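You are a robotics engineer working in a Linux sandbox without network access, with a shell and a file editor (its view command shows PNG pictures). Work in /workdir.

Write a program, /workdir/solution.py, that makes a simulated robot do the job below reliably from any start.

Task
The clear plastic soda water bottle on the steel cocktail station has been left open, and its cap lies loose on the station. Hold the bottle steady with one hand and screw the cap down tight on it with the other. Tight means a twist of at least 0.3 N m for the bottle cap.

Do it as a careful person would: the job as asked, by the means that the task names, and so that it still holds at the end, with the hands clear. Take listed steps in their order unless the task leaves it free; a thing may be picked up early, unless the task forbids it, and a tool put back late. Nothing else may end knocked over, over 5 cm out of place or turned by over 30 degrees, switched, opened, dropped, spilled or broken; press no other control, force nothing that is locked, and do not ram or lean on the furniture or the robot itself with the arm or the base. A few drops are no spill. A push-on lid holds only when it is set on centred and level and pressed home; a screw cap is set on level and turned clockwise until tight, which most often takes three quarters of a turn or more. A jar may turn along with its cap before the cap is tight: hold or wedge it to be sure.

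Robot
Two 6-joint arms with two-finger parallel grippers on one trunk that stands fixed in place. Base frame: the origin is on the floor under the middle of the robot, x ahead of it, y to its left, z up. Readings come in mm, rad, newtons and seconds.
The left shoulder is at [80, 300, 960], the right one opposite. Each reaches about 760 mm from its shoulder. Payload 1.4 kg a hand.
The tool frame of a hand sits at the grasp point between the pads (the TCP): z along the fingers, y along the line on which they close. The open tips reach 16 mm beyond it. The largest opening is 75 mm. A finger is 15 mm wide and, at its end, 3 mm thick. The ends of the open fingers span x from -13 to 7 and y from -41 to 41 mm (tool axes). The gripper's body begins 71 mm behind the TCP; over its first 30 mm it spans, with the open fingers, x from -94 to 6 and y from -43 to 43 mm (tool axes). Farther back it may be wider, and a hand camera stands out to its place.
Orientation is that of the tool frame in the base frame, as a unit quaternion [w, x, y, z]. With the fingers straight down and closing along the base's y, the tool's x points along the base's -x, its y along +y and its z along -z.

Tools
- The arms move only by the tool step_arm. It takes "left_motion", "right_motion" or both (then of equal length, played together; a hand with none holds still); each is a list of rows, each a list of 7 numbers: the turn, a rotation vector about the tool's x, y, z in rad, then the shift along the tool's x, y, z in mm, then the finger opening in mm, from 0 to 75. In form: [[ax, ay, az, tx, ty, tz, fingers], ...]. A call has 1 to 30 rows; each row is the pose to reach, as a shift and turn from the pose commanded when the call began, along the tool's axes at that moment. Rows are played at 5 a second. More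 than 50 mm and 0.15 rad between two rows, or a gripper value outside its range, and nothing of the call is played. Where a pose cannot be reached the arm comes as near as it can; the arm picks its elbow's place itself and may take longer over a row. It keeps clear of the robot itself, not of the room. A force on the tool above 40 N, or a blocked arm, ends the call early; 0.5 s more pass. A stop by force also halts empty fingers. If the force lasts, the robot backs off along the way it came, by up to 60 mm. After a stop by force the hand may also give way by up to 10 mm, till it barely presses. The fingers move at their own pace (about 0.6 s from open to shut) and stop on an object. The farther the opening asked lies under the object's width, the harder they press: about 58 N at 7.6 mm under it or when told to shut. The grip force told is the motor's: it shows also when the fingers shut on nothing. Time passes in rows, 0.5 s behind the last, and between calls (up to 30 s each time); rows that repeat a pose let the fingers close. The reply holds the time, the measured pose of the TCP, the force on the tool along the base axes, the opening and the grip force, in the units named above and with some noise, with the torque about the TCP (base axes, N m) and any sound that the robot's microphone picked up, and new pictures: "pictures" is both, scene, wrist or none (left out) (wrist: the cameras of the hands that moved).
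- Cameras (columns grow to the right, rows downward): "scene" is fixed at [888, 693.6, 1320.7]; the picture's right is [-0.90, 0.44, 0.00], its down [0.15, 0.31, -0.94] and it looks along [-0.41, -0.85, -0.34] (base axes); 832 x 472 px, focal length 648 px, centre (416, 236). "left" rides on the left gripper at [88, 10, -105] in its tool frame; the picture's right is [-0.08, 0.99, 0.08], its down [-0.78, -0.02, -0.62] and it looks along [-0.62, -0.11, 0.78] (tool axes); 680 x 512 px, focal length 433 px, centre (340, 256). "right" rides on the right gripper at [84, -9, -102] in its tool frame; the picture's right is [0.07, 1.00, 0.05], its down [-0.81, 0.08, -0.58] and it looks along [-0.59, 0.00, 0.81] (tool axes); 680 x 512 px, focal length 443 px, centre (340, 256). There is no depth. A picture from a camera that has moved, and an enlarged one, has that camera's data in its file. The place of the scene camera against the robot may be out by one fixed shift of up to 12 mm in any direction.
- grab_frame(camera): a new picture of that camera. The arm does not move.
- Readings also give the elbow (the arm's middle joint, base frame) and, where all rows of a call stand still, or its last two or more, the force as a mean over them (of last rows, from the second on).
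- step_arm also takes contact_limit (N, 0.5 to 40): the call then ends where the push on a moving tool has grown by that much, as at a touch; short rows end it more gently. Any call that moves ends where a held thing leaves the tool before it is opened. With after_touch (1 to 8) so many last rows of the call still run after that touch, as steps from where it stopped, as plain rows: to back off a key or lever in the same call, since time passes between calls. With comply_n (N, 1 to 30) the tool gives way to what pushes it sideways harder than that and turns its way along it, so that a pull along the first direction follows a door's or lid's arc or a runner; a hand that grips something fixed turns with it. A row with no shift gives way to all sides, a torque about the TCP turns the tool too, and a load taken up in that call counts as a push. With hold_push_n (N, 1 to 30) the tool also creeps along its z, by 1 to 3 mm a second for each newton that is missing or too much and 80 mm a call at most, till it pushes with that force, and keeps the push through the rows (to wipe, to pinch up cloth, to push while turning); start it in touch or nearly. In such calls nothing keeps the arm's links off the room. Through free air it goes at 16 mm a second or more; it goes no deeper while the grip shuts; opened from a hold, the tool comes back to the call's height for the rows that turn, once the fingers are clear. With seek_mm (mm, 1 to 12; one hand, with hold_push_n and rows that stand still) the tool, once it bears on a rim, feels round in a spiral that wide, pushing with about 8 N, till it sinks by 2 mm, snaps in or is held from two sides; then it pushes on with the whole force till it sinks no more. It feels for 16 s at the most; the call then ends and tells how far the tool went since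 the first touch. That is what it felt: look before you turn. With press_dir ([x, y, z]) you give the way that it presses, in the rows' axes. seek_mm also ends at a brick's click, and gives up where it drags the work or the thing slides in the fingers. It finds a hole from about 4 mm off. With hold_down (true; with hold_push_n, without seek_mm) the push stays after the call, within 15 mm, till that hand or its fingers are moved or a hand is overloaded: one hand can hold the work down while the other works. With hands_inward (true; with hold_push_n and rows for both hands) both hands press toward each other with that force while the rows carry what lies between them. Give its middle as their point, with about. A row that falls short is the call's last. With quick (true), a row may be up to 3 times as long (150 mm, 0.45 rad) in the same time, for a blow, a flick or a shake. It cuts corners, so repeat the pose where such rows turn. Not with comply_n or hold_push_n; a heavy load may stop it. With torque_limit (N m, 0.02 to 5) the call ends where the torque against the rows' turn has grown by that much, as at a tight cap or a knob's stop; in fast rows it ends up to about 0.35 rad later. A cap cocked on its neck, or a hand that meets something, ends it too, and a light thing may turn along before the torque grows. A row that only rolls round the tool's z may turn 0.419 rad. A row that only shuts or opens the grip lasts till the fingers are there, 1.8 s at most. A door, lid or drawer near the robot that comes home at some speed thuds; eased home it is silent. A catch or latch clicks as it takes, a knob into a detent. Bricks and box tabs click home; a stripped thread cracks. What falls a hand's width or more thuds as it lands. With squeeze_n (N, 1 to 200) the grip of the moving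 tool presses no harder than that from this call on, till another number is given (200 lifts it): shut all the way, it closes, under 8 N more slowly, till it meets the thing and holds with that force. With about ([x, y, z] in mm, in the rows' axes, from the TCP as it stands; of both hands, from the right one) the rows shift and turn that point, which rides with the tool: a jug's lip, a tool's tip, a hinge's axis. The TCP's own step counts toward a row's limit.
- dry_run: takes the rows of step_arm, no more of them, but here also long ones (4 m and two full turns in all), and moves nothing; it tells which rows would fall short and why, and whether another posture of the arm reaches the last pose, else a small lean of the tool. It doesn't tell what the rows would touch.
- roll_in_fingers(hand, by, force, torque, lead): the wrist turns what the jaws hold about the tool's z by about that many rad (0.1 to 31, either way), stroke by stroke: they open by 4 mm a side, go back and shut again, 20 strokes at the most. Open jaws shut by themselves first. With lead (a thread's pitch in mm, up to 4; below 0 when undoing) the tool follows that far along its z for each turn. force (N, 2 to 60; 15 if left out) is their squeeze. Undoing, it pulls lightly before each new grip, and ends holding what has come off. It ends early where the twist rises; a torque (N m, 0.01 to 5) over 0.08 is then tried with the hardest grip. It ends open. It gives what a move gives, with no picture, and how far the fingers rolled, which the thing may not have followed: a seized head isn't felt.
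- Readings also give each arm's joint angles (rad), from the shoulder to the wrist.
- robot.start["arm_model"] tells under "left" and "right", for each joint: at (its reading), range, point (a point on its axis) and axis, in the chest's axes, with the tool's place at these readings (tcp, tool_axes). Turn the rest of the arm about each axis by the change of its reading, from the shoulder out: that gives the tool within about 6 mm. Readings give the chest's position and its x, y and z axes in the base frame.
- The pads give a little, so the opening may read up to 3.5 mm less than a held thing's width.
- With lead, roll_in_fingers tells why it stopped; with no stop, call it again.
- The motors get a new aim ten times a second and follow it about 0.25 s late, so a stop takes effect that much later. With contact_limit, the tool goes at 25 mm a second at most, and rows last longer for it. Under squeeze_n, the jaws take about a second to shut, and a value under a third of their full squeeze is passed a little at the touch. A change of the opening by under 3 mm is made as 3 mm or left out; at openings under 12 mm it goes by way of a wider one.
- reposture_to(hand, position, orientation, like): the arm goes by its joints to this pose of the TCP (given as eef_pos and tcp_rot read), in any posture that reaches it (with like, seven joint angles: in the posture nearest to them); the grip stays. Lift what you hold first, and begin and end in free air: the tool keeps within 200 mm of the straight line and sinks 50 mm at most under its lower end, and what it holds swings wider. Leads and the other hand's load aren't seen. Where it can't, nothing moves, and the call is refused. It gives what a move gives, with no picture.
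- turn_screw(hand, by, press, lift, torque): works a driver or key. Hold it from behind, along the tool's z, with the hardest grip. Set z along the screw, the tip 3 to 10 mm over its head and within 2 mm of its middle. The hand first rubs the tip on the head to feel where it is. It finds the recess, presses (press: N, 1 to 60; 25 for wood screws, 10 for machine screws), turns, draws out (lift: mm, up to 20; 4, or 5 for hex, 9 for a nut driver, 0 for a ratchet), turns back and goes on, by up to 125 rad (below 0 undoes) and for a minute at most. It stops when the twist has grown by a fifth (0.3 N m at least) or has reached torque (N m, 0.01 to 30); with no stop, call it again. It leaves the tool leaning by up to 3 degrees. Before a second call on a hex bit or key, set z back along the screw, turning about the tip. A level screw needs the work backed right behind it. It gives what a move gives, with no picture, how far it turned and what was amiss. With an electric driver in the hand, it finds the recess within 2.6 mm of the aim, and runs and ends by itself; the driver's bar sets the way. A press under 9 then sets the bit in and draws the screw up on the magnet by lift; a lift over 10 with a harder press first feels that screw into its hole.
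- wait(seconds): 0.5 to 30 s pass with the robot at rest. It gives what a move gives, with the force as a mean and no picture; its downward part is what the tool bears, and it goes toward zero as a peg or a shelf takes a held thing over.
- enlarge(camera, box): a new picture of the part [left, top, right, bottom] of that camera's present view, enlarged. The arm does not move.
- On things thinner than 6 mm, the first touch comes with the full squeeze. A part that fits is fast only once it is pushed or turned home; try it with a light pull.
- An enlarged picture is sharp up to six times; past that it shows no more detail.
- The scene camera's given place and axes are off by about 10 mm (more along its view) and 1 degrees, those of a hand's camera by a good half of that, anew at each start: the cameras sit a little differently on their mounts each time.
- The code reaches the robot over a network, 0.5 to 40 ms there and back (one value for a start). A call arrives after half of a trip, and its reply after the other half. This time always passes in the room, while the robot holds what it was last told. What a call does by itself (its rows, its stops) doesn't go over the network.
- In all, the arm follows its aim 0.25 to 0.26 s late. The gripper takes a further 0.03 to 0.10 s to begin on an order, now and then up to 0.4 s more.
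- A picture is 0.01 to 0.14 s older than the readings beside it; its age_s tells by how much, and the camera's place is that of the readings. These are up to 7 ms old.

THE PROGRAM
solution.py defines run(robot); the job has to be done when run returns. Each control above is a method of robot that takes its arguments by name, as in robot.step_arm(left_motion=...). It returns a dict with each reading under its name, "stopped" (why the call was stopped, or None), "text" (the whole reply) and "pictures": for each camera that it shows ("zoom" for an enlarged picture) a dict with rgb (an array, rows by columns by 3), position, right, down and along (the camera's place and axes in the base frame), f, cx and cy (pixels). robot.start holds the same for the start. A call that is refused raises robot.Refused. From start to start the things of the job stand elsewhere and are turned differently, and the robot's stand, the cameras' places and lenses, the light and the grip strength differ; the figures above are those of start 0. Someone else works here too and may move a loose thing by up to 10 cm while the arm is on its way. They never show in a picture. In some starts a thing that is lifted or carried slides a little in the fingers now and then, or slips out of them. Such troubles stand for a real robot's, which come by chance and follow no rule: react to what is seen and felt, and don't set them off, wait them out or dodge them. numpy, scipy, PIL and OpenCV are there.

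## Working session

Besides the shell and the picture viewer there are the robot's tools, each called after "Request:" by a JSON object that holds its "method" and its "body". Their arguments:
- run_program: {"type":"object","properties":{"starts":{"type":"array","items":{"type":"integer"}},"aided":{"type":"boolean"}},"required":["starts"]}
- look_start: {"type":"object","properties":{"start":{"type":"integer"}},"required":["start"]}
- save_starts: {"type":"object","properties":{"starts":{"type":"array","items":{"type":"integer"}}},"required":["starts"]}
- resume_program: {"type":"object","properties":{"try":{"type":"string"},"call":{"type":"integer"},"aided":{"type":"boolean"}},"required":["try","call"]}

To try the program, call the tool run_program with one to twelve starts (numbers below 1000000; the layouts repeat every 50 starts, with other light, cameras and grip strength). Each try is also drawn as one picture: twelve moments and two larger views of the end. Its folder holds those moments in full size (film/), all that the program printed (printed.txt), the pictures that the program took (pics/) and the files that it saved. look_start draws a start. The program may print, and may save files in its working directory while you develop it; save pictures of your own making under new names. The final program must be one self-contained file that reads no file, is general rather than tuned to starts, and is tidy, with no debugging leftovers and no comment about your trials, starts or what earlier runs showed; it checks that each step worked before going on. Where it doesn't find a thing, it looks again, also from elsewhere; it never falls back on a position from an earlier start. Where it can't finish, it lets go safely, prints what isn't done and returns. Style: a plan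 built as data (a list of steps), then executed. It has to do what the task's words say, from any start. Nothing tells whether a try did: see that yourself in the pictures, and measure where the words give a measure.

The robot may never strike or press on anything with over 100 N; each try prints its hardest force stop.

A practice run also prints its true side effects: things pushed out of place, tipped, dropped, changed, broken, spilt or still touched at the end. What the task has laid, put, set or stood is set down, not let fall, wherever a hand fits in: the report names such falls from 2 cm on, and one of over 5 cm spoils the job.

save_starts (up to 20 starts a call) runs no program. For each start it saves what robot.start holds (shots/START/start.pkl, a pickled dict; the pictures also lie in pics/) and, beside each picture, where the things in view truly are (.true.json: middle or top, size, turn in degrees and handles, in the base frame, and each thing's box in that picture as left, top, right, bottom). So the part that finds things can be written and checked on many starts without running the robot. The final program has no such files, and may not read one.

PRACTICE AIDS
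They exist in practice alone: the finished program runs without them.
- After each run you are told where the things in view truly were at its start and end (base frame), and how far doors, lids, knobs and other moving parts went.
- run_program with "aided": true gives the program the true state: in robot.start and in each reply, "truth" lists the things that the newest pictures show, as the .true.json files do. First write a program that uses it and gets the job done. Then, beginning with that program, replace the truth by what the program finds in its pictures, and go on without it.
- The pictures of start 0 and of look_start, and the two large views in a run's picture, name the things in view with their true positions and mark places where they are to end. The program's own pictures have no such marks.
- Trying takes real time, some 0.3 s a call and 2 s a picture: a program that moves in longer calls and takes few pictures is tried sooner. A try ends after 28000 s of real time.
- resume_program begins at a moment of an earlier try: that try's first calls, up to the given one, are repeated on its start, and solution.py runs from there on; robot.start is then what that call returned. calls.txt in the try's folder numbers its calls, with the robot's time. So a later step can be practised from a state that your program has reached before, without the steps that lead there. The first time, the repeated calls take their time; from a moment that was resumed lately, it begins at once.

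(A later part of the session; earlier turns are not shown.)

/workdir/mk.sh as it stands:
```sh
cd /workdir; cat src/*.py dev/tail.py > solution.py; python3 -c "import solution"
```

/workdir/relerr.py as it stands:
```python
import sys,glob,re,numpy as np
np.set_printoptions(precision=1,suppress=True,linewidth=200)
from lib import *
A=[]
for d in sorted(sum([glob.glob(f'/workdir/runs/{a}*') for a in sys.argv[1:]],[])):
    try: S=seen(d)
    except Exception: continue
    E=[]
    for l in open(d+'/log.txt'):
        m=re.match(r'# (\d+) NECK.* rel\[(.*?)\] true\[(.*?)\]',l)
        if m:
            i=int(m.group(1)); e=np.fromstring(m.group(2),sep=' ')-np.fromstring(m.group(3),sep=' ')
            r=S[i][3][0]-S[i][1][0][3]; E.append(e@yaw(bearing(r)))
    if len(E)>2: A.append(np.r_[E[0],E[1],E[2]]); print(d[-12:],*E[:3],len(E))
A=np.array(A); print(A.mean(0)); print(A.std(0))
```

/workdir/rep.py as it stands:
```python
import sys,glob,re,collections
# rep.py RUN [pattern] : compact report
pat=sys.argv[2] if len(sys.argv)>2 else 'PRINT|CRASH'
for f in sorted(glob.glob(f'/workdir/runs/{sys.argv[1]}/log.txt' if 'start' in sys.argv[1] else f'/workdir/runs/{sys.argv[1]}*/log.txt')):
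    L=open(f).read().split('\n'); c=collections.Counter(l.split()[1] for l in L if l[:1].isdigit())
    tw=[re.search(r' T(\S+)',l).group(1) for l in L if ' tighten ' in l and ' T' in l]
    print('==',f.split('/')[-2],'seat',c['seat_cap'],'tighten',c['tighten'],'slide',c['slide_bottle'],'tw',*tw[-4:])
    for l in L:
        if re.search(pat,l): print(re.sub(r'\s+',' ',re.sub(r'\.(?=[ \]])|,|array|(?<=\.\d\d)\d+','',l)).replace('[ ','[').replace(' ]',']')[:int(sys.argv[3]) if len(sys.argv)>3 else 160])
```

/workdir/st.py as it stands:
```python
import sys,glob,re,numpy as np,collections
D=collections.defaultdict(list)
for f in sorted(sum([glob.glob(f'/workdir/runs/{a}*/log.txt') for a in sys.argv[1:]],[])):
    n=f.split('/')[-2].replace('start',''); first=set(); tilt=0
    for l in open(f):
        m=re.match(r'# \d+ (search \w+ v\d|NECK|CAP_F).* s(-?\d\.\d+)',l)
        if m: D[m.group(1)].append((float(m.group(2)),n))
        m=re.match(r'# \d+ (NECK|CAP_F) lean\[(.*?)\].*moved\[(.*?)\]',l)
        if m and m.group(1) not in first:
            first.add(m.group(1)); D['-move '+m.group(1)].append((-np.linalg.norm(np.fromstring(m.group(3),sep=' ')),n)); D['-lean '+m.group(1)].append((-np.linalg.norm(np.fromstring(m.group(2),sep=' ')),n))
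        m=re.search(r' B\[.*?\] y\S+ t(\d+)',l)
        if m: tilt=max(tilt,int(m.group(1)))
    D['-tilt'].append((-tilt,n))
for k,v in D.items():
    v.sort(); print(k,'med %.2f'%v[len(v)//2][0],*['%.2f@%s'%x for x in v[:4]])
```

Request:
{"method": "run_program", "body": {"starts": [300,301,302,303,304,306,308,309,311], "aided": true}}

```text
start 300: the program ran to its end; ended at 404 s after 265 calls; force stops 0; side effects: none; picture: runs/025_start300/film.png
truly, at the start (base frame, mm): soda water bottle middle [682.0, -74.0, 901.0], turned -1.0 degrees; still water bottle middle [653.0, -226.0, 875.0], turned -111.0 degrees; bottle cap middle [653.0, -226.0, 960.0], turned -111.0 degrees; lime juice bottle middle [672.0, -451.0, 871.0], turned -83.0 degrees; bottle cap middle [672.0, -451.0, 950.0], turned -83.0 degrees; bottle cap middle [659.0, 103.0, 794.0], turned 140.0 degrees; sugar syrup bottle middle [671.0, -572.0, 904.0], turned -46.0 degrees; bottle cap middle [671.0, -572.0, 1017.0], turned -46.0 degrees; whisky bottle middle [746.0, -566.0, 913.0], turned 89.0 degrees
truly, at the end (base frame, mm): soda water bottle middle [680.0, -71.0, 901.0], turned -2.0 degrees; bottle cap middle [653.0, -226.0, 960.0], turned -111.0 degrees; still water bottle middle [653.0, -226.0, 875.0], turned -111.0 degrees; bottle cap middle [672.0, -451.0, 950.0], turned -83.0 degrees; bottle cap middle [680.0, -71.0, 1011.0], turned -158.0 degrees; lime juice bottle middle [672.0, -451.0, 871.0], turned -83.0 degrees
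Could not make sure that the cap is not cocked: it binds too early.
The cap is screwed on tight.

start 301: the program ran to its end; ended at 271 s after 178 calls; force stops 0; side effects: none; picture: runs/025_start301/film.png
truly, at the start (base frame, mm): soda water bottle middle [619.0, 11.0, 907.0], turned 27.0 degrees; still water bottle middle [651.0, -239.0, 882.0], turned -136.0 degrees; bottle cap middle [651.0, -239.0, 966.0], turned -136.0 degrees; lime juice bottle middle [655.0, -465.0, 877.0], turned -125.0 degrees; bottle cap middle [655.0, -465.0, 956.0], turned -125.0 degrees; bottle cap middle [652.0, 94.0, 801.0], turned 44.0 degrees; sugar syrup bottle middle [671.0, -553.0, 910.0], turned -93.0 degrees; bottle cap middle [671.0, -553.0, 1023.0], turned -93.0 degrees; bar spoon middle [780.0, -460.0, 965.0], turned -158.0 degrees; whisky bottle middle [734.0, -567.0, 920.0], turned 114.0 degrees; rinse tin middle [796.0, -489.0, 877.0], turned 111.0 degrees
truly, at the end (base frame, mm): soda water bottle middle [617.0, 16.0, 907.0], turned 13.0 degrees; bottle cap middle [651.0, -239.0, 966.0], turned -136.0 degrees; still water bottle middle [651.0, -239.0, 882.0], turned -136.0 degrees; bottle cap middle [617.0, 16.0, 1017.0], turned 106.0 degrees; bottle cap middle [655.0, -465.0, 956.0], turned -125.0 degrees; lime juice bottle middle [655.0, -465.0, 877.0], turned -125.0 degrees; bottle cap middle [671.0, -553.0, 1023.0], turned -93.0 degrees
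Could not hold the bottle: the bottle is no longer where it was.
The cap is screwed on tight.

start 302: the program ran to its end; ended at 263 s after 166 calls; force stops 0; side effects: none; picture: runs/025_start302/film.png
truly, at the start (base frame, mm): soda water bottle middle [611.0, -149.0, 900.0], turned -52.0 degrees; still water bottle middle [597.0, -356.0, 875.0], turned -87.0 degrees; bottle cap middle [597.0, -356.0, 959.0], turned -87.0 degrees; lime juice bottle middle [562.0, -590.0, 870.0], turned -54.0 degrees; rinse tin middle [663.0, -578.0, 870.0], turned 36.0 degrees; bottle cap middle [665.0, -36.0, 794.0], turned 128.0 degrees
truly, at the end (base frame, mm): soda water bottle middle [611.0, -148.0, 900.0], turned -52.0 degrees; bottle cap middle [597.0, -356.0, 959.0], turned -87.0 degrees; bottle cap middle [611.0, -148.0, 1011.0], turned -165.0 degrees; still water bottle middle [597.0, -356.0, 875.0], turned -87.0 degrees; lime juice bottle middle [562.0, -590.0, 870.0], turned -54.0 degrees
Could not take the cap: the cap is no longer where it was.
The cap is screwed on tight.

start 303: the program ran to its end; ended at 294 s after 187 calls; force stops 0; side effects: none; picture: runs/025_start303/film.png
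truly, at the start (base frame, mm): soda water bottle middle [537.0, -51.0, 905.0], turned -23.0 degrees; still water bottle middle [515.0, -289.0, 879.0], turned -118.0 degrees; bottle cap middle [515.0, -289.0, 964.0], turned -118.0 degrees; lime juice bottle middle [528.0, -523.0, 874.0], turned -136.0 degrees; bottle cap middle [528.0, -523.0, 954.0], turned -136.0 degrees; bar spoon middle [603.0, -474.0, 963.0], turned -126.0 degrees; rinse tin middle [632.0, -490.0, 875.0], turned 143.0 degrees; bottle cap middle [556.0, 30.0, 798.0], turned 139.0 degrees; sugar syrup bottle middle [503.0, -625.0, 908.0], turned -100.0 degrees; bottle cap middle [503.0, -625.0, 1021.0], turned -100.0 degrees; whisky bottle middle [586.0, -633.0, 917.0], turned 141.0 degrees; speed pourer middle [586.0, -633.0, 1075.0], turned 141.0 degrees
truly, at the end (base frame, mm): soda water bottle middle [531.0, -48.0, 905.0], turned -33.0 degrees; bottle cap middle [514.0, -290.0, 964.0], turned -118.0 degrees; still water bottle middle [514.0, -290.0, 879.0], turned -118.0 degrees; bottle cap middle [531.0, -48.0, 1015.0], turned -145.0 degrees; bottle cap middle [528.0, -523.0, 954.0], turned -136.0 degrees; bar spoon middle [603.0, -474.0, 963.0], turned -126.0 degrees; lime juice bottle middle [528.0, -523.0, 874.0], turned -136.0 degrees; bottle cap middle [503.0, -625.0, 1021.0], turned -100.0 degrees; rinse tin middle [632.0, -490.0, 875.0], turned 143.0 degrees; sugar syrup bottle middle [503.0, -625.0, 908.0], turned -100.0 degrees; speed pourer middle [586.0, -633.0, 1075.0], turned 141.0 degrees
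Could not lift the cap: the cap has left the fingers.
The cap is screwed on tight.

start 304: the program ran to its end; ended at 214 s after 145 calls; force stops 0; side effects: soda station/cap on the floor; soda station/cap was dropped, not set down; picture: runs/025_start304/film.png
truly, at the start (base frame, mm): soda water bottle middle [613.0, -132.0, 896.0], turned -52.0 degrees; still water bottle middle [573.0, -335.0, 871.0], turned -158.0 degrees; bottle cap middle [573.0, -335.0, 955.0], turned -158.0 degrees; lime juice bottle middle [532.0, -571.0, 866.0], turned -146.0 degrees; bottle cap middle [532.0, -571.0, 945.0], turned -146.0 degrees; bottle cap middle [637.0, -17.0, 790.0], turned 113.0 degrees; sugar syrup bottle middle [516.0, -668.0, 899.0], turned -110.0 degrees; whisky bottle middle [587.0, -676.0, 909.0], turned 102.0 degrees
truly, at the end (base frame, mm): soda water bottle middle [613.0, -133.0, 896.0], turned -52.0 degrees; bottle cap middle [573.0, -335.0, 955.0], turned -158.0 degrees; still water bottle middle [573.0, -335.0, 871.0], turned -158.0 degrees; bottle cap middle [532.0, -571.0, 945.0], turned -146.0 degrees; lime juice bottle middle [532.0, -571.0, 866.0], turned -146.0 degrees
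Could not lift the cap: the cap has left the fingers.
Could not find the cap: the cap is not to be seen.
Could not find the cap: the cap is not to be seen.
Could not find the cap: the cap is not to be seen.
Could not find the cap: the cap is not to be seen.
Could not find the cap: the cap is not to be seen.
Could not find the cap: the cap is not to be seen.
Could not find the cap: the cap is not to be seen.
Not done: the cap is not on tight.

start 306: the program ran to its end; ended at 329 s after 215 calls; force stops 0; side effects: none; picture: runs/025_start306/film.png
truly, at the start (base frame, mm): soda water bottle middle [609.0, -41.0, 888.0], turned -93.0 degrees; still water bottle middle [566.0, -305.0, 862.0], turned -45.0 degrees; bottle cap middle [566.0, -305.0, 947.0], turned -45.0 degrees; bottle cap middle [630.0, 31.0, 781.0], turned 117.0 degrees
truly, at the end (base frame, mm): soda water bottle middle [605.0, -37.0, 888.0], turned -88.0 degrees; bottle cap middle [566.0, -305.0, 947.0], turned -45.0 degrees; still water bottle middle [566.0, -305.0, 862.0], turned -45.0 degrees; bottle cap middle [605.0, -37.0, 998.0], turned 176.0 degrees; bar spoon middle [701.0, -477.0, 946.0], turned 176.0 degrees
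Could not set the cap on the neck: test.
The cap is screwed on tight.

start 308: the program ran to its end; ended at 247 s after 164 calls; force stops 0; side effects: none; picture: runs/025_start308/film.png
truly, at the start (base frame, mm): soda water bottle middle [508.0, -92.0, 907.0], turned -136.0 degrees; still water bottle middle [509.0, -231.0, 881.0], turned -55.0 degrees; bottle cap middle [509.0, -231.0, 966.0], turned -55.0 degrees; bottle cap middle [541.0, 86.0, 800.0], turned 93.0 degrees
truly, at the end (base frame, mm): soda water bottle middle [505.0, -92.0, 907.0], turned -133.0 degrees; bottle cap middle [509.0, -231.0, 966.0], turned -55.0 degrees; bottle cap middle [505.0, -92.0, 1017.0], turned 148.0 degrees; still water bottle middle [509.0, -231.0, 881.0], turned -55.0 degrees
The cap is screwed on tight.

start 309: the program ran to its end; ended at 134 s after 82 calls; force stops 0; side effects: none; picture: runs/025_start309/film.png
truly, at the start (base frame, mm): soda water bottle middle [591.0, -168.0, 896.0], turned -98.0 degrees; still water bottle middle [578.0, -306.0, 871.0], turned -66.0 degrees; bottle cap middle [578.0, -306.0, 955.0], turned -66.0 degrees; lime juice bottle middle [575.0, -539.0, 866.0], turned -66.0 degrees; bottle cap middle [575.0, -539.0, 946.0], turned -66.0 degrees; bottle cap middle [616.0, 30.0, 790.0], turned 142.0 degrees; sugar syrup bottle middle [566.0, -626.0, 899.0], turned -57.0 degrees; rinse tin middle [753.0, -507.0, 866.0], turned 111.0 degrees
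truly, at the end (base frame, mm): soda water bottle middle [589.0, -165.0, 896.0], turned -97.0 degrees; bottle cap middle [578.0, -306.0, 955.0], turned -66.0 degrees; still water bottle middle [578.0, -306.0, 871.0], turned -66.0 degrees; bottle cap middle [575.0, -539.0, 946.0], turned -66.0 degrees; lime juice bottle middle [575.0, -539.0, 866.0], turned -66.0 degrees; bottle cap middle [615.0, 32.0, 790.0], turned 141.0 degrees
Could not aim the cap at the neck: test.
Could not aim the cap at the neck: test.
Could not aim the cap at the neck: test.
Could not aim the cap at the neck: test.
Could not aim the cap at the neck: test.
Could not aim the cap at the neck: test.
Could not aim the cap at the neck: test.
Could not aim the cap at the neck: test.
Not done: the cap is not on tight.

start 311: the program ran to its end; ended at 246 s after 156 calls; force stops 0; side effects: none; picture: runs/025_start311/film.png
truly, at the start (base frame, mm): soda water bottle middle [579.0, -118.0, 896.0], turned 89.0 degrees; still water bottle middle [609.0, -195.0, 870.0], turned -55.0 degrees; bottle cap middle [609.0, -195.0, 955.0], turned -55.0 degrees; bottle cap middle [623.0, 134.0, 789.0], turned 77.0 degrees; rinse tin middle [735.0, -410.0, 866.0], turned 91.0 degrees
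truly, at the end (base frame, mm): soda water bottle middle [579.0, -115.0, 896.0], turned 87.0 degrees; bottle cap middle [579.0, -115.0, 1006.0], turned 126.0 degrees; bottle cap middle [609.0, -195.0, 955.0], turned -55.0 degrees; still water bottle middle [609.0, -195.0, 870.0], turned -55.0 degrees; bottle cap middle [616.0, -446.0, 945.0], turned -143.0 degrees; lime juice bottle middle [616.0, -446.0, 865.0], turned -143.0 degrees; bar spoon middle [729.0, -377.0, 954.0], turned -178.0 degrees
The cap is screwed on tight.
```

```bash
cd /workdir && cp -r src dev/src_025 && python3 relerr.py 025; python3 rep.py 025 XXX; python3 st.py 025; python3 rep.py 025_start311 'CAP_F|seat_cap' 200 | cut -c1-150;  python3 rep.py 025_start308 'CAP_F|seat_cap' 200 | cut -c1-150; sh mk.sh
```

```text
025_start300 [-3.6  1.2 -0.9] [-2.2  1.4 -0.6] [-2.   1.4 -0.9] 3
025_start301 [-2.3  0.2  0.4] [-2.3  1.2 -0.2] [-2.7  0.4 -0.1] 6
025_start302 [-1.3 -0.9 -1.9] [-0.6 -0.6 -0.4] [-0.7 -0.5 -0.5] 3
025_start303 [-1.2  1.2 -0.7] [-1.9  1.1 -1.3] [-2.4  0.9 -1.3] 4
025_start306 [-1.5  1.8 -0.3] [-2.1  0.9 -1. ] [-2.3  1.4 -0.8] 7
025_start308 [ 0.9  0.6 -0.3] [ 0.7 -0.5  0.1] [ 0.2 -1.1  0.4] 3
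025_start311 [-2.1 -0.1 -0.2] [-2.7  0.7 -1.6] [-1.7  0.7 -1.2] 3
[-1.6  0.6 -0.6 -1.6  0.6 -0.7 -1.6  0.4 -0.6]
[1.3 0.9 0.7 1.1 0.7 0.6 1.  0.9 0.6]
== 025_start300 seat 2 tighten 80 slide 17 tw 0.45/-0.42 0.48/-0.42 0.59/-0.51 0.06/-0.02
== 025_start301 seat 2 tighten 43 slide 20 tw 0.5/-0.47 0.54/-0.55 0.71/-0.56 0.06/-0.14
== 025_start302 seat 2 tighten 39 slide 13 tw 0.5/-0.44 0.5/-0.5 0.69/-0.49 0.11/-0.05
== 025_start303 seat 2 tighten 39 slide 21 tw 0.4/-0.4 0.22/-0.14 0.66/-0.48 0.04/-0.04
== 025_start304 seat 0 tighten 0 slide 0 tw
== 025_start306 seat 2 tighten 42 slide 41 tw 0.23/-0.16 0.56/-0.5 0.88/-0.79 0.13/-0.15
== 025_start308 seat 2 tighten 46 slide 14 tw 0.53/-0.43 0.63/-0.41 0.74/-0.66 0.05/-0.03
== 025_start309 seat 0 tighten 0 slide 12 tw
== 025_start311 seat 2 tighten 40 slide 14 tw 0.0/-0.19 0.55/-0.54 0.61/-0.53 0.11/-0.17
search BOTTLE v4 med 0.43 0.34@025_309 0.39@025_304 0.39@025_308 0.40@025_302
search STILL_WATER v4 med 0.39 0.24@025_302 0.26@025_304 0.36@025_301 0.36@025_301
search BOTTLE v1 med 0.56 0.21@025_301 0.46@025_301 0.47@025_311 0.48@025_300
search CAP v4 med 0.37 0.13@025_304 0.15@025_304 0.15@025_304 0.15@025_304
search CAP v1 med 0.74 0.23@025_302 0.68@025_308 0.70@025_311 0.71@025_306
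CAP_F med 0.59 0.49@025_303 0.50@025_303 0.52@025_311 0.55@025_306
-move CAP_F med -2.14 -3.42@025_301 -3.36@025_308 -2.92@025_306 -2.14@025_303
-lean CAP_F med -1.20 -5.69@025_301 -1.56@025_303 -1.36@025_311 -1.20@025_306
NECK med 0.64 0.57@025_311 0.58@025_302 0.58@025_303 0.58@025_306
-move NECK med -10.98 -12.48@025_308 -12.09@025_311 -11.62@025_302 -10.98@025_303
-lean NECK med -1.40 -2.66@025_302 -1.81@025_308 -1.50@025_300 -1.40@025_306
-tilt med -1.00 -3.00@025_300 -2.00@025_308 -1.00@025_301 -1.00@025_302
== 025_start311 seat 2 tighten 40 slide 14 tw 0.0/-0.19 0.55/-0.54 0.61/-0.53 0.11/-0.17
# 10 CAP_F lean[-0.4 -1.3] s0.57 moved[-0 0.8 1.8]
# 12 CAP_F lean[0.8 0.2] s0.52 moved[-0.7 -0.7 0.2]
69 seat_cap l t123 p[581 -106 1020] e[0.1 -0.6 2.3] r[-0.3 -0.2 -0.1] o36.3 rel[0.1 -0.1 -8.7] T0.05/-0.06 B[580 -117 896] y101 t0 C[579 -115 1016] y5
70 seat_cap l t125 p[581 -107 1013] e[0.1 -1 10] r[-0.8 -0.8 -0.2] o36.3 rel[0.2 -0.5 -16] T0.14/-0.05 B[579 -117 896] y101 t0 C[579 -116 1009] y49 t1
== 025_start308 seat 2 tighten 46 slide 14 tw 0.53/-0.43 0.63/-0.41 0.74/-0.66 0.05/-0.03
# 10 CAP_F lean[0.5 0] s0.60 moved[-1.6 2.7 -1.2]
# 12 CAP_F lean[0.2 0.2] s0.58 moved[0.1 0.5 -0.1]
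71 seat_cap l t122 p[508 -81 1035] e[0.5 1.3 1.6] r[-0 -0.3 0] o35.4 rel[0.6 1.3 -9.4] T0.05/-0.05 B[510 -92 907] y-124 t0 C[511 -91 1027] y66 t1 
72 seat_cap l t124 p[507 -83 1028] e[-0.6 -0.6 9.6] r[-1.1 -0.8 -0.4] o34.7 rel[-0.4 -0.9 -16.5] T0.03/-0.06 B[510 -92 907] y-123 t0 C[509 -93 1020] y
```

Request:
{"method": "run_program", "body": {"starts": [314,316,317,318,321,323,327,328,329,330,331,332]}}

```text
start 314: the program ran to its end; ended at 175 s after 112 calls; force stops 0; side effects: none; picture: runs/026_start314/film.png
truly, at the start (base frame, mm): soda water bottle middle [617.0, -40.0, 902.0], turned -55.0 degrees; still water bottle middle [621.0, -286.0, 876.0], turned -157.0 degrees; bottle cap middle [621.0, -286.0, 961.0], turned -157.0 degrees; lime juice bottle middle [634.0, -539.0, 872.0], turned -96.0 degrees; bottle cap middle [634.0, -539.0, 951.0], turned -96.0 degrees; bottle cap middle [636.0, 38.0, 795.0], turned 81.0 degrees; bar spoon middle [731.0, -485.0, 960.0], turned -124.0 degrees; sugar syrup bottle middle [623.0, -642.0, 905.0], turned -145.0 degrees; rinse tin middle [761.0, -499.0, 872.0], turned 145.0 degrees; whisky bottle middle [694.0, -634.0, 914.0], turned 95.0 degrees
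truly, at the end (base frame, mm): soda water bottle middle [616.0, -39.0, 902.0], turned -55.0 degrees; bottle cap middle [621.0, -286.0, 961.0], turned -157.0 degrees; still water bottle middle [621.0, -286.0, 876.0], turned -157.0 degrees; bottle cap middle [634.0, -539.0, 951.0], turned -96.0 degrees; lime juice bottle middle [634.0, -539.0, 872.0], turned -96.0 degrees
Could not hold the bottle: there is no room to take the bottle.
Could not find the open bottle: the open bottle is not to be seen.
Could not find the cap: the cap is not to be seen.
Could not draw the cap near the edge: there is no room to take the cap.
Could not find the cap: the cap is not to be seen.
Could not draw the cap near the edge: there is no room to take the cap.
Could not draw the cap near the edge: there is no room to take the cap.
Could not find the cap: the cap is not to be seen.
Could not see that the bottle stands in its place: the bottle is no longer where it was.
Not done: the cap is not on tight.

start 316: the program ran to its end; ended at 254 s after 166 calls; force stops 0; side effects: none; picture: runs/026_start316/film.png
truly, at the start (base frame, mm): soda water bottle middle [634.0, -109.0, 899.0], turned -161.0 degrees; still water bottle middle [597.0, -210.0, 873.0], turned -99.0 degrees; bottle cap middle [597.0, -210.0, 958.0], turned -99.0 degrees; lime juice bottle middle [606.0, -454.0, 868.0], turned -72.0 degrees; bottle cap middle [598.0, 120.0, 792.0], turned 70.0 degrees; whisky bottle middle [690.0, -555.0, 911.0], turned 114.0 degrees
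truly, at the end (base frame, mm): soda water bottle middle [631.0, -102.0, 899.0], turned -167.0 degrees; bottle cap middle [597.0, -210.0, 958.0], turned -99.0 degrees; still water bottle middle [597.0, -210.0, 873.0], turned -99.0 degrees; bottle cap middle [606.0, -454.0, 948.0], turned -72.0 degrees; bottle cap middle [631.0, -102.0, 1009.0], turned 71.0 degrees; lime juice bottle middle [606.0, -454.0, 868.0], turned -72.0 degrees; bar spoon middle [715.0, -387.0, 957.0], turned 158.0 degrees; rinse tin middle [707.0, -419.0, 869.0], turned 68.0 degrees; sugar syrup bottle middle [626.0, -560.0, 902.0], turned -68.0 degrees
The cap is screwed on tight.

start 317: the program ran to its end; ended at 236 s after 152 calls; force stops 0; side effects: none; picture: runs/026_start317/film.png
truly, at the start (base frame, mm): soda water bottle middle [495.0, -70.0, 902.0], turned -138.0 degrees; still water bottle middle [445.0, -253.0, 876.0], turned -61.0 degrees; bottle cap middle [445.0, -253.0, 961.0], turned -61.0 degrees; lime juice bottle middle [395.0, -496.0, 872.0], turned -91.0 degrees; bottle cap middle [395.0, -496.0, 951.0], turned -91.0 degrees; rinse tin middle [519.0, -455.0, 872.0], turned 77.0 degrees; bottle cap middle [519.0, 63.0, 795.0], turned 136.0 degrees; sugar syrup bottle middle [379.0, -593.0, 905.0], turned -153.0 degrees
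truly, at the end (base frame, mm): soda water bottle middle [490.0, -67.0, 902.0], turned -133.0 degrees; bottle cap middle [445.0, -253.0, 961.0], turned -61.0 degrees; still water bottle middle [445.0, -253.0, 876.0], turned -61.0 degrees; bottle cap middle [395.0, -496.0, 951.0], turned -91.0 degrees; bottle cap middle [490.0, -67.0, 1012.0], turned -165.0 degrees; bar spoon middle [522.0, -422.0, 960.0], turned 168.0 degrees; lime juice bottle middle [395.0, -496.0, 872.0], turned -91.0 degrees; rinse tin middle [519.0, -455.0, 872.0], turned 77.0 degrees; sugar syrup bottle middle [379.0, -593.0, 905.0], turned -153.0 degrees
The cap is screwed on tight.

start 318: the program ran to its end; ended at 272 s after 181 calls; force stops 0; side effects: none; picture: runs/026_start318/film.png
truly, at the start (base frame, mm): soda water bottle middle [669.0, -116.0, 901.0], turned -6.0 degrees; still water bottle middle [677.0, -248.0, 875.0], turned -129.0 degrees; bottle cap middle [677.0, -248.0, 960.0], turned -129.0 degrees; lime juice bottle middle [686.0, -473.0, 870.0], turned -39.0 degrees; bottle cap middle [686.0, -473.0, 950.0], turned -39.0 degrees; bottle cap middle [665.0, 76.0, 794.0], turned 105.0 degrees; bar spoon middle [767.0, -427.0, 959.0], turned -141.0 degrees; sugar syrup bottle middle [692.0, -580.0, 904.0], turned -107.0 degrees; rinse tin middle [791.0, -450.0, 871.0], turned 128.0 degrees; bottle cap middle [692.0, -580.0, 1017.0], turned -107.0 degrees
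truly, at the end (base frame, mm): soda water bottle middle [665.0, -107.0, 901.0], turned -4.0 degrees; bottle cap middle [677.0, -248.0, 960.0], turned -129.0 degrees; bottle cap middle [665.0, -107.0, 1011.0], turned 163.0 degrees; still water bottle middle [677.0, -248.0, 875.0], turned -129.0 degrees; bottle cap middle [686.0, -473.0, 950.0], turned -39.0 degrees
The cap is screwed on tight.

start 321: the program ran to its end; ended at 291 s after 197 calls; force stops 0; side effects: none; picture: runs/026_start321/film.png
truly, at the start (base frame, mm): soda water bottle middle [634.0, -103.0, 899.0], turned 128.0 degrees; still water bottle middle [599.0, -313.0, 874.0], turned -150.0 degrees; bottle cap middle [599.0, -313.0, 958.0], turned -150.0 degrees; lime juice bottle middle [571.0, -549.0, 869.0], turned -132.0 degrees; bottle cap middle [571.0, -549.0, 949.0], turned -132.0 degrees; sugar syrup bottle middle [552.0, -654.0, 902.0], turned -146.0 degrees; bottle cap middle [684.0, -11.0, 793.0], turned 80.0 degrees
truly, at the end (base frame, mm): soda water bottle middle [629.0, -98.0, 899.0], turned 130.0 degrees; bottle cap middle [599.0, -313.0, 958.0], turned -150.0 degrees; still water bottle middle [599.0, -313.0, 874.0], turned -150.0 degrees; bottle cap middle [629.0, -98.0, 1010.0], turned 158.0 degrees; bottle cap middle [571.0, -549.0, 949.0], turned -132.0 degrees; lime juice bottle middle [571.0, -549.0, 869.0], turned -132.0 degrees
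The cap is screwed on tight.

start 323: the program ran to its end; ended at 274 s after 168 calls; force stops 0; side effects: none; picture: runs/026_start323/film.png
truly, at the start (base frame, mm): soda water bottle middle [633.0, -206.0, 907.0], turned -164.0 degrees; still water bottle middle [634.0, -307.0, 881.0], turned -48.0 degrees; bottle cap middle [634.0, -307.0, 966.0], turned -48.0 degrees; lime juice bottle middle [659.0, -537.0, 876.0], turned -79.0 degrees; bottle cap middle [678.0, 32.0, 800.0], turned 59.0 degrees
truly, at the end (base frame, mm): soda water bottle middle [631.0, -200.0, 907.0], turned -164.0 degrees; bottle cap middle [631.0, -200.0, 1017.0], turned 104.0 degrees; bottle cap middle [634.0, -307.0, 966.0], turned -48.0 degrees; still water bottle middle [634.0, -307.0, 881.0], turned -48.0 degrees; bottle cap middle [659.0, -537.0, 956.0], turned -79.0 degrees
The cap is screwed on tight.

start 327: the program ran to its end; ended at 250 s after 162 calls; force stops 0; side effects: none; picture: runs/026_start327/film.png
truly, at the start (base frame, mm): soda water bottle middle [587.0, -139.0, 895.0], turned 89.0 degrees; still water bottle middle [609.0, -273.0, 869.0], turned -103.0 degrees; bottle cap middle [609.0, -273.0, 954.0], turned -103.0 degrees; lime juice bottle middle [600.0, -493.0, 864.0], turned -152.0 degrees; bottle cap middle [600.0, -493.0, 944.0], turned -152.0 degrees; sugar syrup bottle middle [602.0, -596.0, 898.0], turned -64.0 degrees; bottle cap middle [635.0, 53.0, 788.0], turned 51.0 degrees; bottle cap middle [602.0, -596.0, 1011.0], turned -64.0 degrees; bar spoon middle [757.0, -413.0, 953.0], turned -174.0 degrees; rinse tin middle [765.0, -445.0, 865.0], turned 96.0 degrees; whisky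 bottle middle [673.0, -611.0, 907.0], turned 76.0 degrees; speed pourer middle [673.0, -611.0, 1064.0], turned 76.0 degrees
truly, at the end (base frame, mm): soda water bottle middle [584.0, -134.0, 895.0], turned 90.0 degrees; bottle cap middle [584.0, -134.0, 1005.0], turned 104.0 degrees; bottle cap middle [609.0, -273.0, 954.0], turned -103.0 degrees; still water bottle middle [609.0, -273.0, 869.0], turned -103.0 degrees; bottle cap middle [600.0, -493.0, 944.0], turned -152.0 degrees; lime juice bottle middle [600.0, -493.0, 864.0], turned -152.0 degrees; bottle cap middle [602.0, -596.0, 1011.0], turned -64.0 degrees
The cap is screwed on tight.

start 328: the program ran to its end; ended at 248 s after 161 calls; force stops 0; side effects: none; picture: runs/026_start328/film.png
truly, at the start (base frame, mm): soda water bottle middle [625.0, -96.0, 903.0], turned -14.0 degrees; lime juice bottle middle [602.0, -427.0, 872.0], turned -114.0 degrees; still water bottle middle [619.0, -184.0, 877.0], turned -39.0 degrees; bottle cap middle [602.0, -427.0, 952.0], turned -114.0 degrees; bottle cap middle [619.0, -184.0, 962.0], turned -39.0 degrees; sugar syrup bottle middle [615.0, -519.0, 906.0], turned -61.0 degrees; bottle cap middle [615.0, -519.0, 1019.0], turned -61.0 degrees; whisky bottle middle [689.0, -521.0, 915.0], turned 152.0 degrees; speed pourer middle [689.0, -521.0, 1072.0], turned 152.0 degrees; rinse tin middle [790.0, -399.0, 873.0], turned 70.0 degrees; bar spoon middle [797.0, -366.0, 961.0], turned 161.0 degrees; white rum bottle middle [744.0, -575.0, 942.0], turned 135.0 degrees
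truly, at the end (base frame, mm): soda water bottle middle [623.0, -94.0, 903.0], turned -32.0 degrees; bottle cap middle [619.0, -184.0, 962.0], turned -39.0 degrees; bottle cap middle [602.0, -427.0, 952.0], turned -114.0 degrees; bottle cap middle [623.0, -94.0, 1013.0], turned 16.0 degrees; still water bottle middle [619.0, -184.0, 877.0], turned -39.0 degrees; lime juice bottle middle [602.0, -427.0, 872.0], turned -114.0 degrees; bottle cap middle [615.0, -519.0, 1019.0], turned -61.0 degrees; sugar syrup bottle middle [615.0, -519.0, 906.0], turned -61.0 degrees; speed pourer middle [689.0, -521.0, 1072.0], turned 152.0 degrees
The cap is screwed on tight.

start 329: the program ran to its end; ended at 317 s after 213 calls; force stops 0; side effects: none; picture: runs/026_start329/film.png
truly, at the start (base frame, mm): soda water bottle middle [588.0, -213.0, 897.0], turned -102.0 degrees; still water bottle middle [605.0, -312.0, 872.0], turned -134.0 degrees; bottle cap middle [657.0, 33.0, 791.0], turned 90.0 degrees
truly, at the end (base frame, mm): soda water bottle middle [586.0, -211.0, 897.0], turned -103.0 degrees; bottle cap middle [586.0, -211.0, 1007.0], turned 137.0 degrees; bottle cap middle [605.0, -312.0, 956.0], turned -134.0 degrees; still water bottle middle [605.0, -312.0, 872.0], turned -134.0 degrees
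Could not set the cap on the neck: the cap stays on the rim of the neck.
The cap is screwed on tight.

start 330: the program ran to its end; ended at 303 s after 198 calls; force stops 0; side effects: none; picture: runs/026_start330/film.png
truly, at the start (base frame, mm): soda water bottle middle [635.0, -188.0, 893.0], turned -83.0 degrees; still water bottle middle [586.0, -269.0, 867.0], turned -149.0 degrees; bottle cap middle [586.0, -269.0, 952.0], turned -149.0 degrees; lime juice bottle middle [558.0, -527.0, 863.0], turned -64.0 degrees; bottle cap middle [558.0, -527.0, 942.0], turned -64.0 degrees; sugar syrup bottle middle [551.0, -617.0, 896.0], turned -101.0 degrees; bottle cap middle [634.0, 48.0, 786.0], turned 103.0 degrees; bottle cap middle [551.0, -617.0, 1009.0], turned -101.0 degrees; whisky bottle middle [625.0, -625.0, 905.0], turned 138.0 degrees; bar spoon middle [739.0, -525.0, 951.0], turned -142.0 degrees; speed pourer middle [625.0, -625.0, 1063.0], turned 138.0 degrees; rinse tin middle [763.0, -548.0, 863.0], turned 127.0 degrees
truly, at the end (base frame, mm): soda water bottle middle [636.0, -184.0, 893.0], turned -95.0 degrees; bottle cap middle [586.0, -269.0, 952.0], turned -149.0 degrees; still water bottle middle [586.0, -269.0, 867.0], turned -149.0 degrees; bottle cap middle [636.0, -184.0, 1003.0], turned 102.0 degrees; bottle cap middle [558.0, -527.0, 942.0], turned -64.0 degrees; lime juice bottle middle [558.0, -527.0, 863.0], turned -64.0 degrees; bottle cap middle [551.0, -617.0, 1009.0], turned -101.0 degrees; sugar syrup bottle middle [551.0, -617.0, 896.0], turned -101.0 degrees
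The cap is screwed on tight.

start 331: the program ran to its end; ended at 254 s after 165 calls; force stops 0; side effects: none; picture: runs/026_start331/film.png
truly, at the start (base frame, mm): soda water bottle middle [642.0, -39.0, 891.0], turned 94.0 degrees; still water bottle middle [632.0, -153.0, 865.0], turned -42.0 degrees; lime juice bottle middle [660.0, -388.0, 860.0], turned -100.0 degrees; bottle cap middle [635.0, 189.0, 784.0], turned 65.0 degrees; bottle cap middle [632.0, -153.0, 950.0], turned -42.0 degrees
truly, at the end (base frame, mm): soda water bottle middle [637.0, -39.0, 891.0], turned 77.0 degrees; bottle cap middle [632.0, -153.0, 950.0], turned -42.0 degrees; bottle cap middle [660.0, -388.0, 940.0], turned -100.0 degrees; still water bottle middle [632.0, -153.0, 865.0], turned -42.0 degrees; bottle cap middle [637.0, -39.0, 1001.0], turned 87.0 degrees; bottle cap middle [657.0, -480.0, 1007.0], turned -116.0 degrees; lime juice bottle middle [660.0, -388.0, 860.0], turned -100.0 degrees; sugar syrup bottle middle [657.0, -480.0, 894.0], turned -116.0 degrees
The cap is screwed on tight.

start 332: the program ran to its end; ended at 237 s after 149 calls; force stops 0; side effects: none; picture: runs/026_start332/film.png
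truly, at the start (base frame, mm): soda water bottle middle [676.0, -44.0, 897.0], turned -87.0 degrees; still water bottle middle [653.0, -245.0, 871.0], turned -56.0 degrees; bottle cap middle [653.0, -245.0, 956.0], turned -56.0 degrees; bottle cap middle [664.0, 80.0, 790.0], turned 89.0 degrees
truly, at the end (base frame, mm): soda water bottle middle [671.0, -41.0, 897.0], turned -82.0 degrees; bottle cap middle [653.0, -245.0, 956.0], turned -56.0 degrees; still water bottle middle [653.0, -245.0, 871.0], turned -56.0 degrees; bottle cap middle [665.0, -475.0, 946.0], turned -82.0 degrees; bottle cap middle [671.0, -41.0, 1007.0], turned 136.0 degrees; lime juice bottle middle [665.0, -475.0, 866.0], turned -82.0 degrees
The cap is screwed on tight.
```

```bash
cd /workdir; python3 rep.py 026_start314 '^#' 150 | head -40; ls runs/026_start314 runs/026_start314/pics | head -40; python3 rep.py 026 '# cal' 120 | grep -v ==
```

```text
== 026_start314 seat 0 tighten 0 slide 0 tw
# cal right [-2.6 -4.6 0.1] [-10.9 -13.4 1.2] lens [86.4 -7.2 -105.3] room 5.5
# cal left [-3.4 1 -0.1] [-14.2 -3.1 2.3] lens [89.3 14.5 -107] room 2.0
# 0 search BOTTLE v4 [996.1 616.2 755.6] s0.34 moved err 25.6s
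# 1 search BOTTLE v4 [987.3 601.9 765.4] s0.00 moved err 0.8s
# edge 3.7 [757.6 600.6 755.6] depth 239
# 2 search STILL_WATER v4 [1069.6 614 759.5] s0.23 moved err 1.6s
#b e the bottle 0 0.1s
# PRINT Could not hold the bottle: there is no room to take the bottle.
# 3 search BOTTLE v4 [813.1 394.6 758.8] s0.17 moved err 10.8s
# PRINT Could not find the open bottle: the open bottle is not to be seen.
# 4 search BOTTLE v4 [607.8 -33 758.2] s0.21 moved err 5.2s
# 5 search STILL_WATER v4 [627.7 -275.3 766.5] s0.19 moved err 1.2s
#b e the bottle 18 ((14.83) Stand(foot=([607.8 -33 758.2]) heading=(30.96))) 0.2s
# 6 search BOTTLE v1 [618.9 -25.4 765.3] s0.34 moved[11.1 7.6 7.1] err 0.2s
# RIVAL (([653.6 -5.8 765]) (0.30))
# 7 search BOTTLE v1 [610 -32.8 761.5] s0.41 moved[-8.9 -7.4 -3.8] err 0.5s
# 8 search CAP v4 [634.5 35.8 787.3] s0.16 moved err 5.3s
# PRINT Could not find the cap: the cap is not to be seen.
# 9 search CAP v4 [659.7 -361.3 747.6] s0.21 moved err 1.9s
#b e slid aside 1 (-inf Stand(foot=([610 -32.8 765.3]) heading=(30.96))) 0.0s
#b take the cap 0 0.8s
# PRINT Could not draw the cap near the edge: there is no room to take the cap.
# 10 search CAP v4 [672 -344.6 748.7] s0.15 moved err 2.4s
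# PRINT Could not find the cap: the cap is not to be seen.
# 11 search CAP v4 [642.7 -330.2 762.1] s0.23 moved err 1.8s
#b e slid aside 1 (-inf Stand(foot=([610 -32.8 765.3]) heading=(30.96))) 0.0s
#b take the cap 0 0.9s
# PRINT Could not draw the cap near the edge: there is no room to take the cap.
# 12 search CAP v4 [660.3 -346.4 750.3] s0.21 moved err 1.7s
#b e slid aside 1 (-inf Stand(foot=([610 -32.8 765.3]) heading=(30.96))) 0.0s
#b take the cap 0 1.0s
# PRINT Could not draw the cap near the edge: there is no room to take the cap.
# 13 search CAP v4 [607.5 -266.1 763.3] s0.19 moved err 2.0s
# PRINT Could not find the cap: the cap is not to be seen.
# 14 search BOTTLE v1 [641.8 -13 775.2] s0.40 moved[31.8 19.8 9.9] err 0.5s
# PRINT Could not see that the bottle stands in its place: the bottle is no longer where it was.
# PRINT Not done: the cap is not on tight.
runs/026_start314:
calls.txt
film
film.png
log.txt
pics
printed.txt
see.pkl
solution.py

runs/026_start314/pics:
000_left.json
000_left.png
000_right.json
000_right.png
000_scene.json
000_scene.png
003_right.json
003_right.png
006_right.json
006_right.png
008_right.json
008_right.png
010_right.json
010_right.png
015_left.json
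015_left.png
018_left.json
018_left.png
020_left.json
020_left.png
022_left.json
022_left.png
030_right.json
030_right.png
033_right.json
033_right.png
035_right.json
035_right.png
037_right.json
# cal right [-2.6 -4.6 0.1] [-10.9 -13.4 1.2] lens [86.4 -7.2 -105.3] room 5.5
# cal left [-3.4 1 -0.1] [-14.2 -3.1 2.3] lens [89.3 14.5 -107] room 2.0
# cal right [2.1 0.6 -3.4] [8.8 4.3 -1.8] lens [89.5 -7.9 -100.8] room 4.7
# cal left [-5.9 -0.8 0.3] [-24.9 2.4 3.1] lens [77.8 11.9 -101.5] room 3.0
# cal right [0.2 -1.5 -1.5] [0.7 -3.2 -0.1] lens [86.7 -11.5 -106.1] room -5.5
# cal left [0.8 0.7 -2.5] [3.3 -4 -0.7] lens [90.5 12.7 -108.9] room -7.0
# cal right [-1.5 -0.1 2] [-6.4 -1.7 1.1] lens [90.3 -8 -108.8] room 6.6
# cal left [4.5 -3.2 2.4] [18.8 11.1 -4.5] lens [74.5 11.3 -93.4] room 3.4
# cal right [2.6 -2.4 -1.2] [10.9 -5.9 -2.3] lens [80.2 -15.8 -104.8] room -5.3
# cal left [0.8 -0.6 1.5] [3.5 3 -0.7] lens [81.4 -1.2 -99.2] room -7.8
# cal right [1.1 2.2 -1.1] [4.6 7.3 -1.1] lens [87.7 -10 -100.2] room 1.5
# cal left [-4.1 -4.2 -9.2] [-17.9 5.2 2.9] lens [71.1 -1.6 -97.4] room -0.1
# cal right [6.2 -0.3 4.3] [25.4 -4.3 -6.1] lens [85.9 -3.4 -103.8] room -0.1
# cal left [0 -0.4 -1.4] [0 0.2 -0] lens [91.6 -0.4 -101.8] room 0.1
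# cal right [-1.2 0.6 0.1] [-5 1.7 0.9] lens [87.3 -15.8 -109.9] room 3.1
# cal left [-1.8 -0.1 1.9] [-7.8 1.6 1.3] lens [81 9 -102.3] room 2.0
# cal right [0.6 -0.9 -1.8] [2.6 -1.2 -0.5] lens [79.6 -1.3 -107.6] room -3.4
# cal left [-3.6 -0.1 0.5] [-15 0.9 2.5] lens [90.1 1.5 -105.7] room -4.5
# cal right [4.2 0.8 0.6] [17.7 1.9 -3.7] lens [86.9 -14.5 -113.7] room -3.4
# cal left [1 -1.7 -2.2] [4.2 3.2 -0.8] lens [81.3 9.6 -93.4] room -5.8
# cal right [3.5 0.1 -1.7] [14.8 1.7 -3.1] lens [79.7 -4.3 -99.2] room 7.3
# cal left [-1.2 1.5 -3.5] [-5 -7 0.8] lens [91 -1.7 -98.8] room 6.5
# cal right [3.7 3.7 -0.4] [15.7 11.1 -3.5] lens [74.9 -5.4 -95.4] room 3.2
# cal left [-1.2 0.7 -2] [-4.9 -3.6 0.8] lens [80 4.8 -95] room 2.3
```

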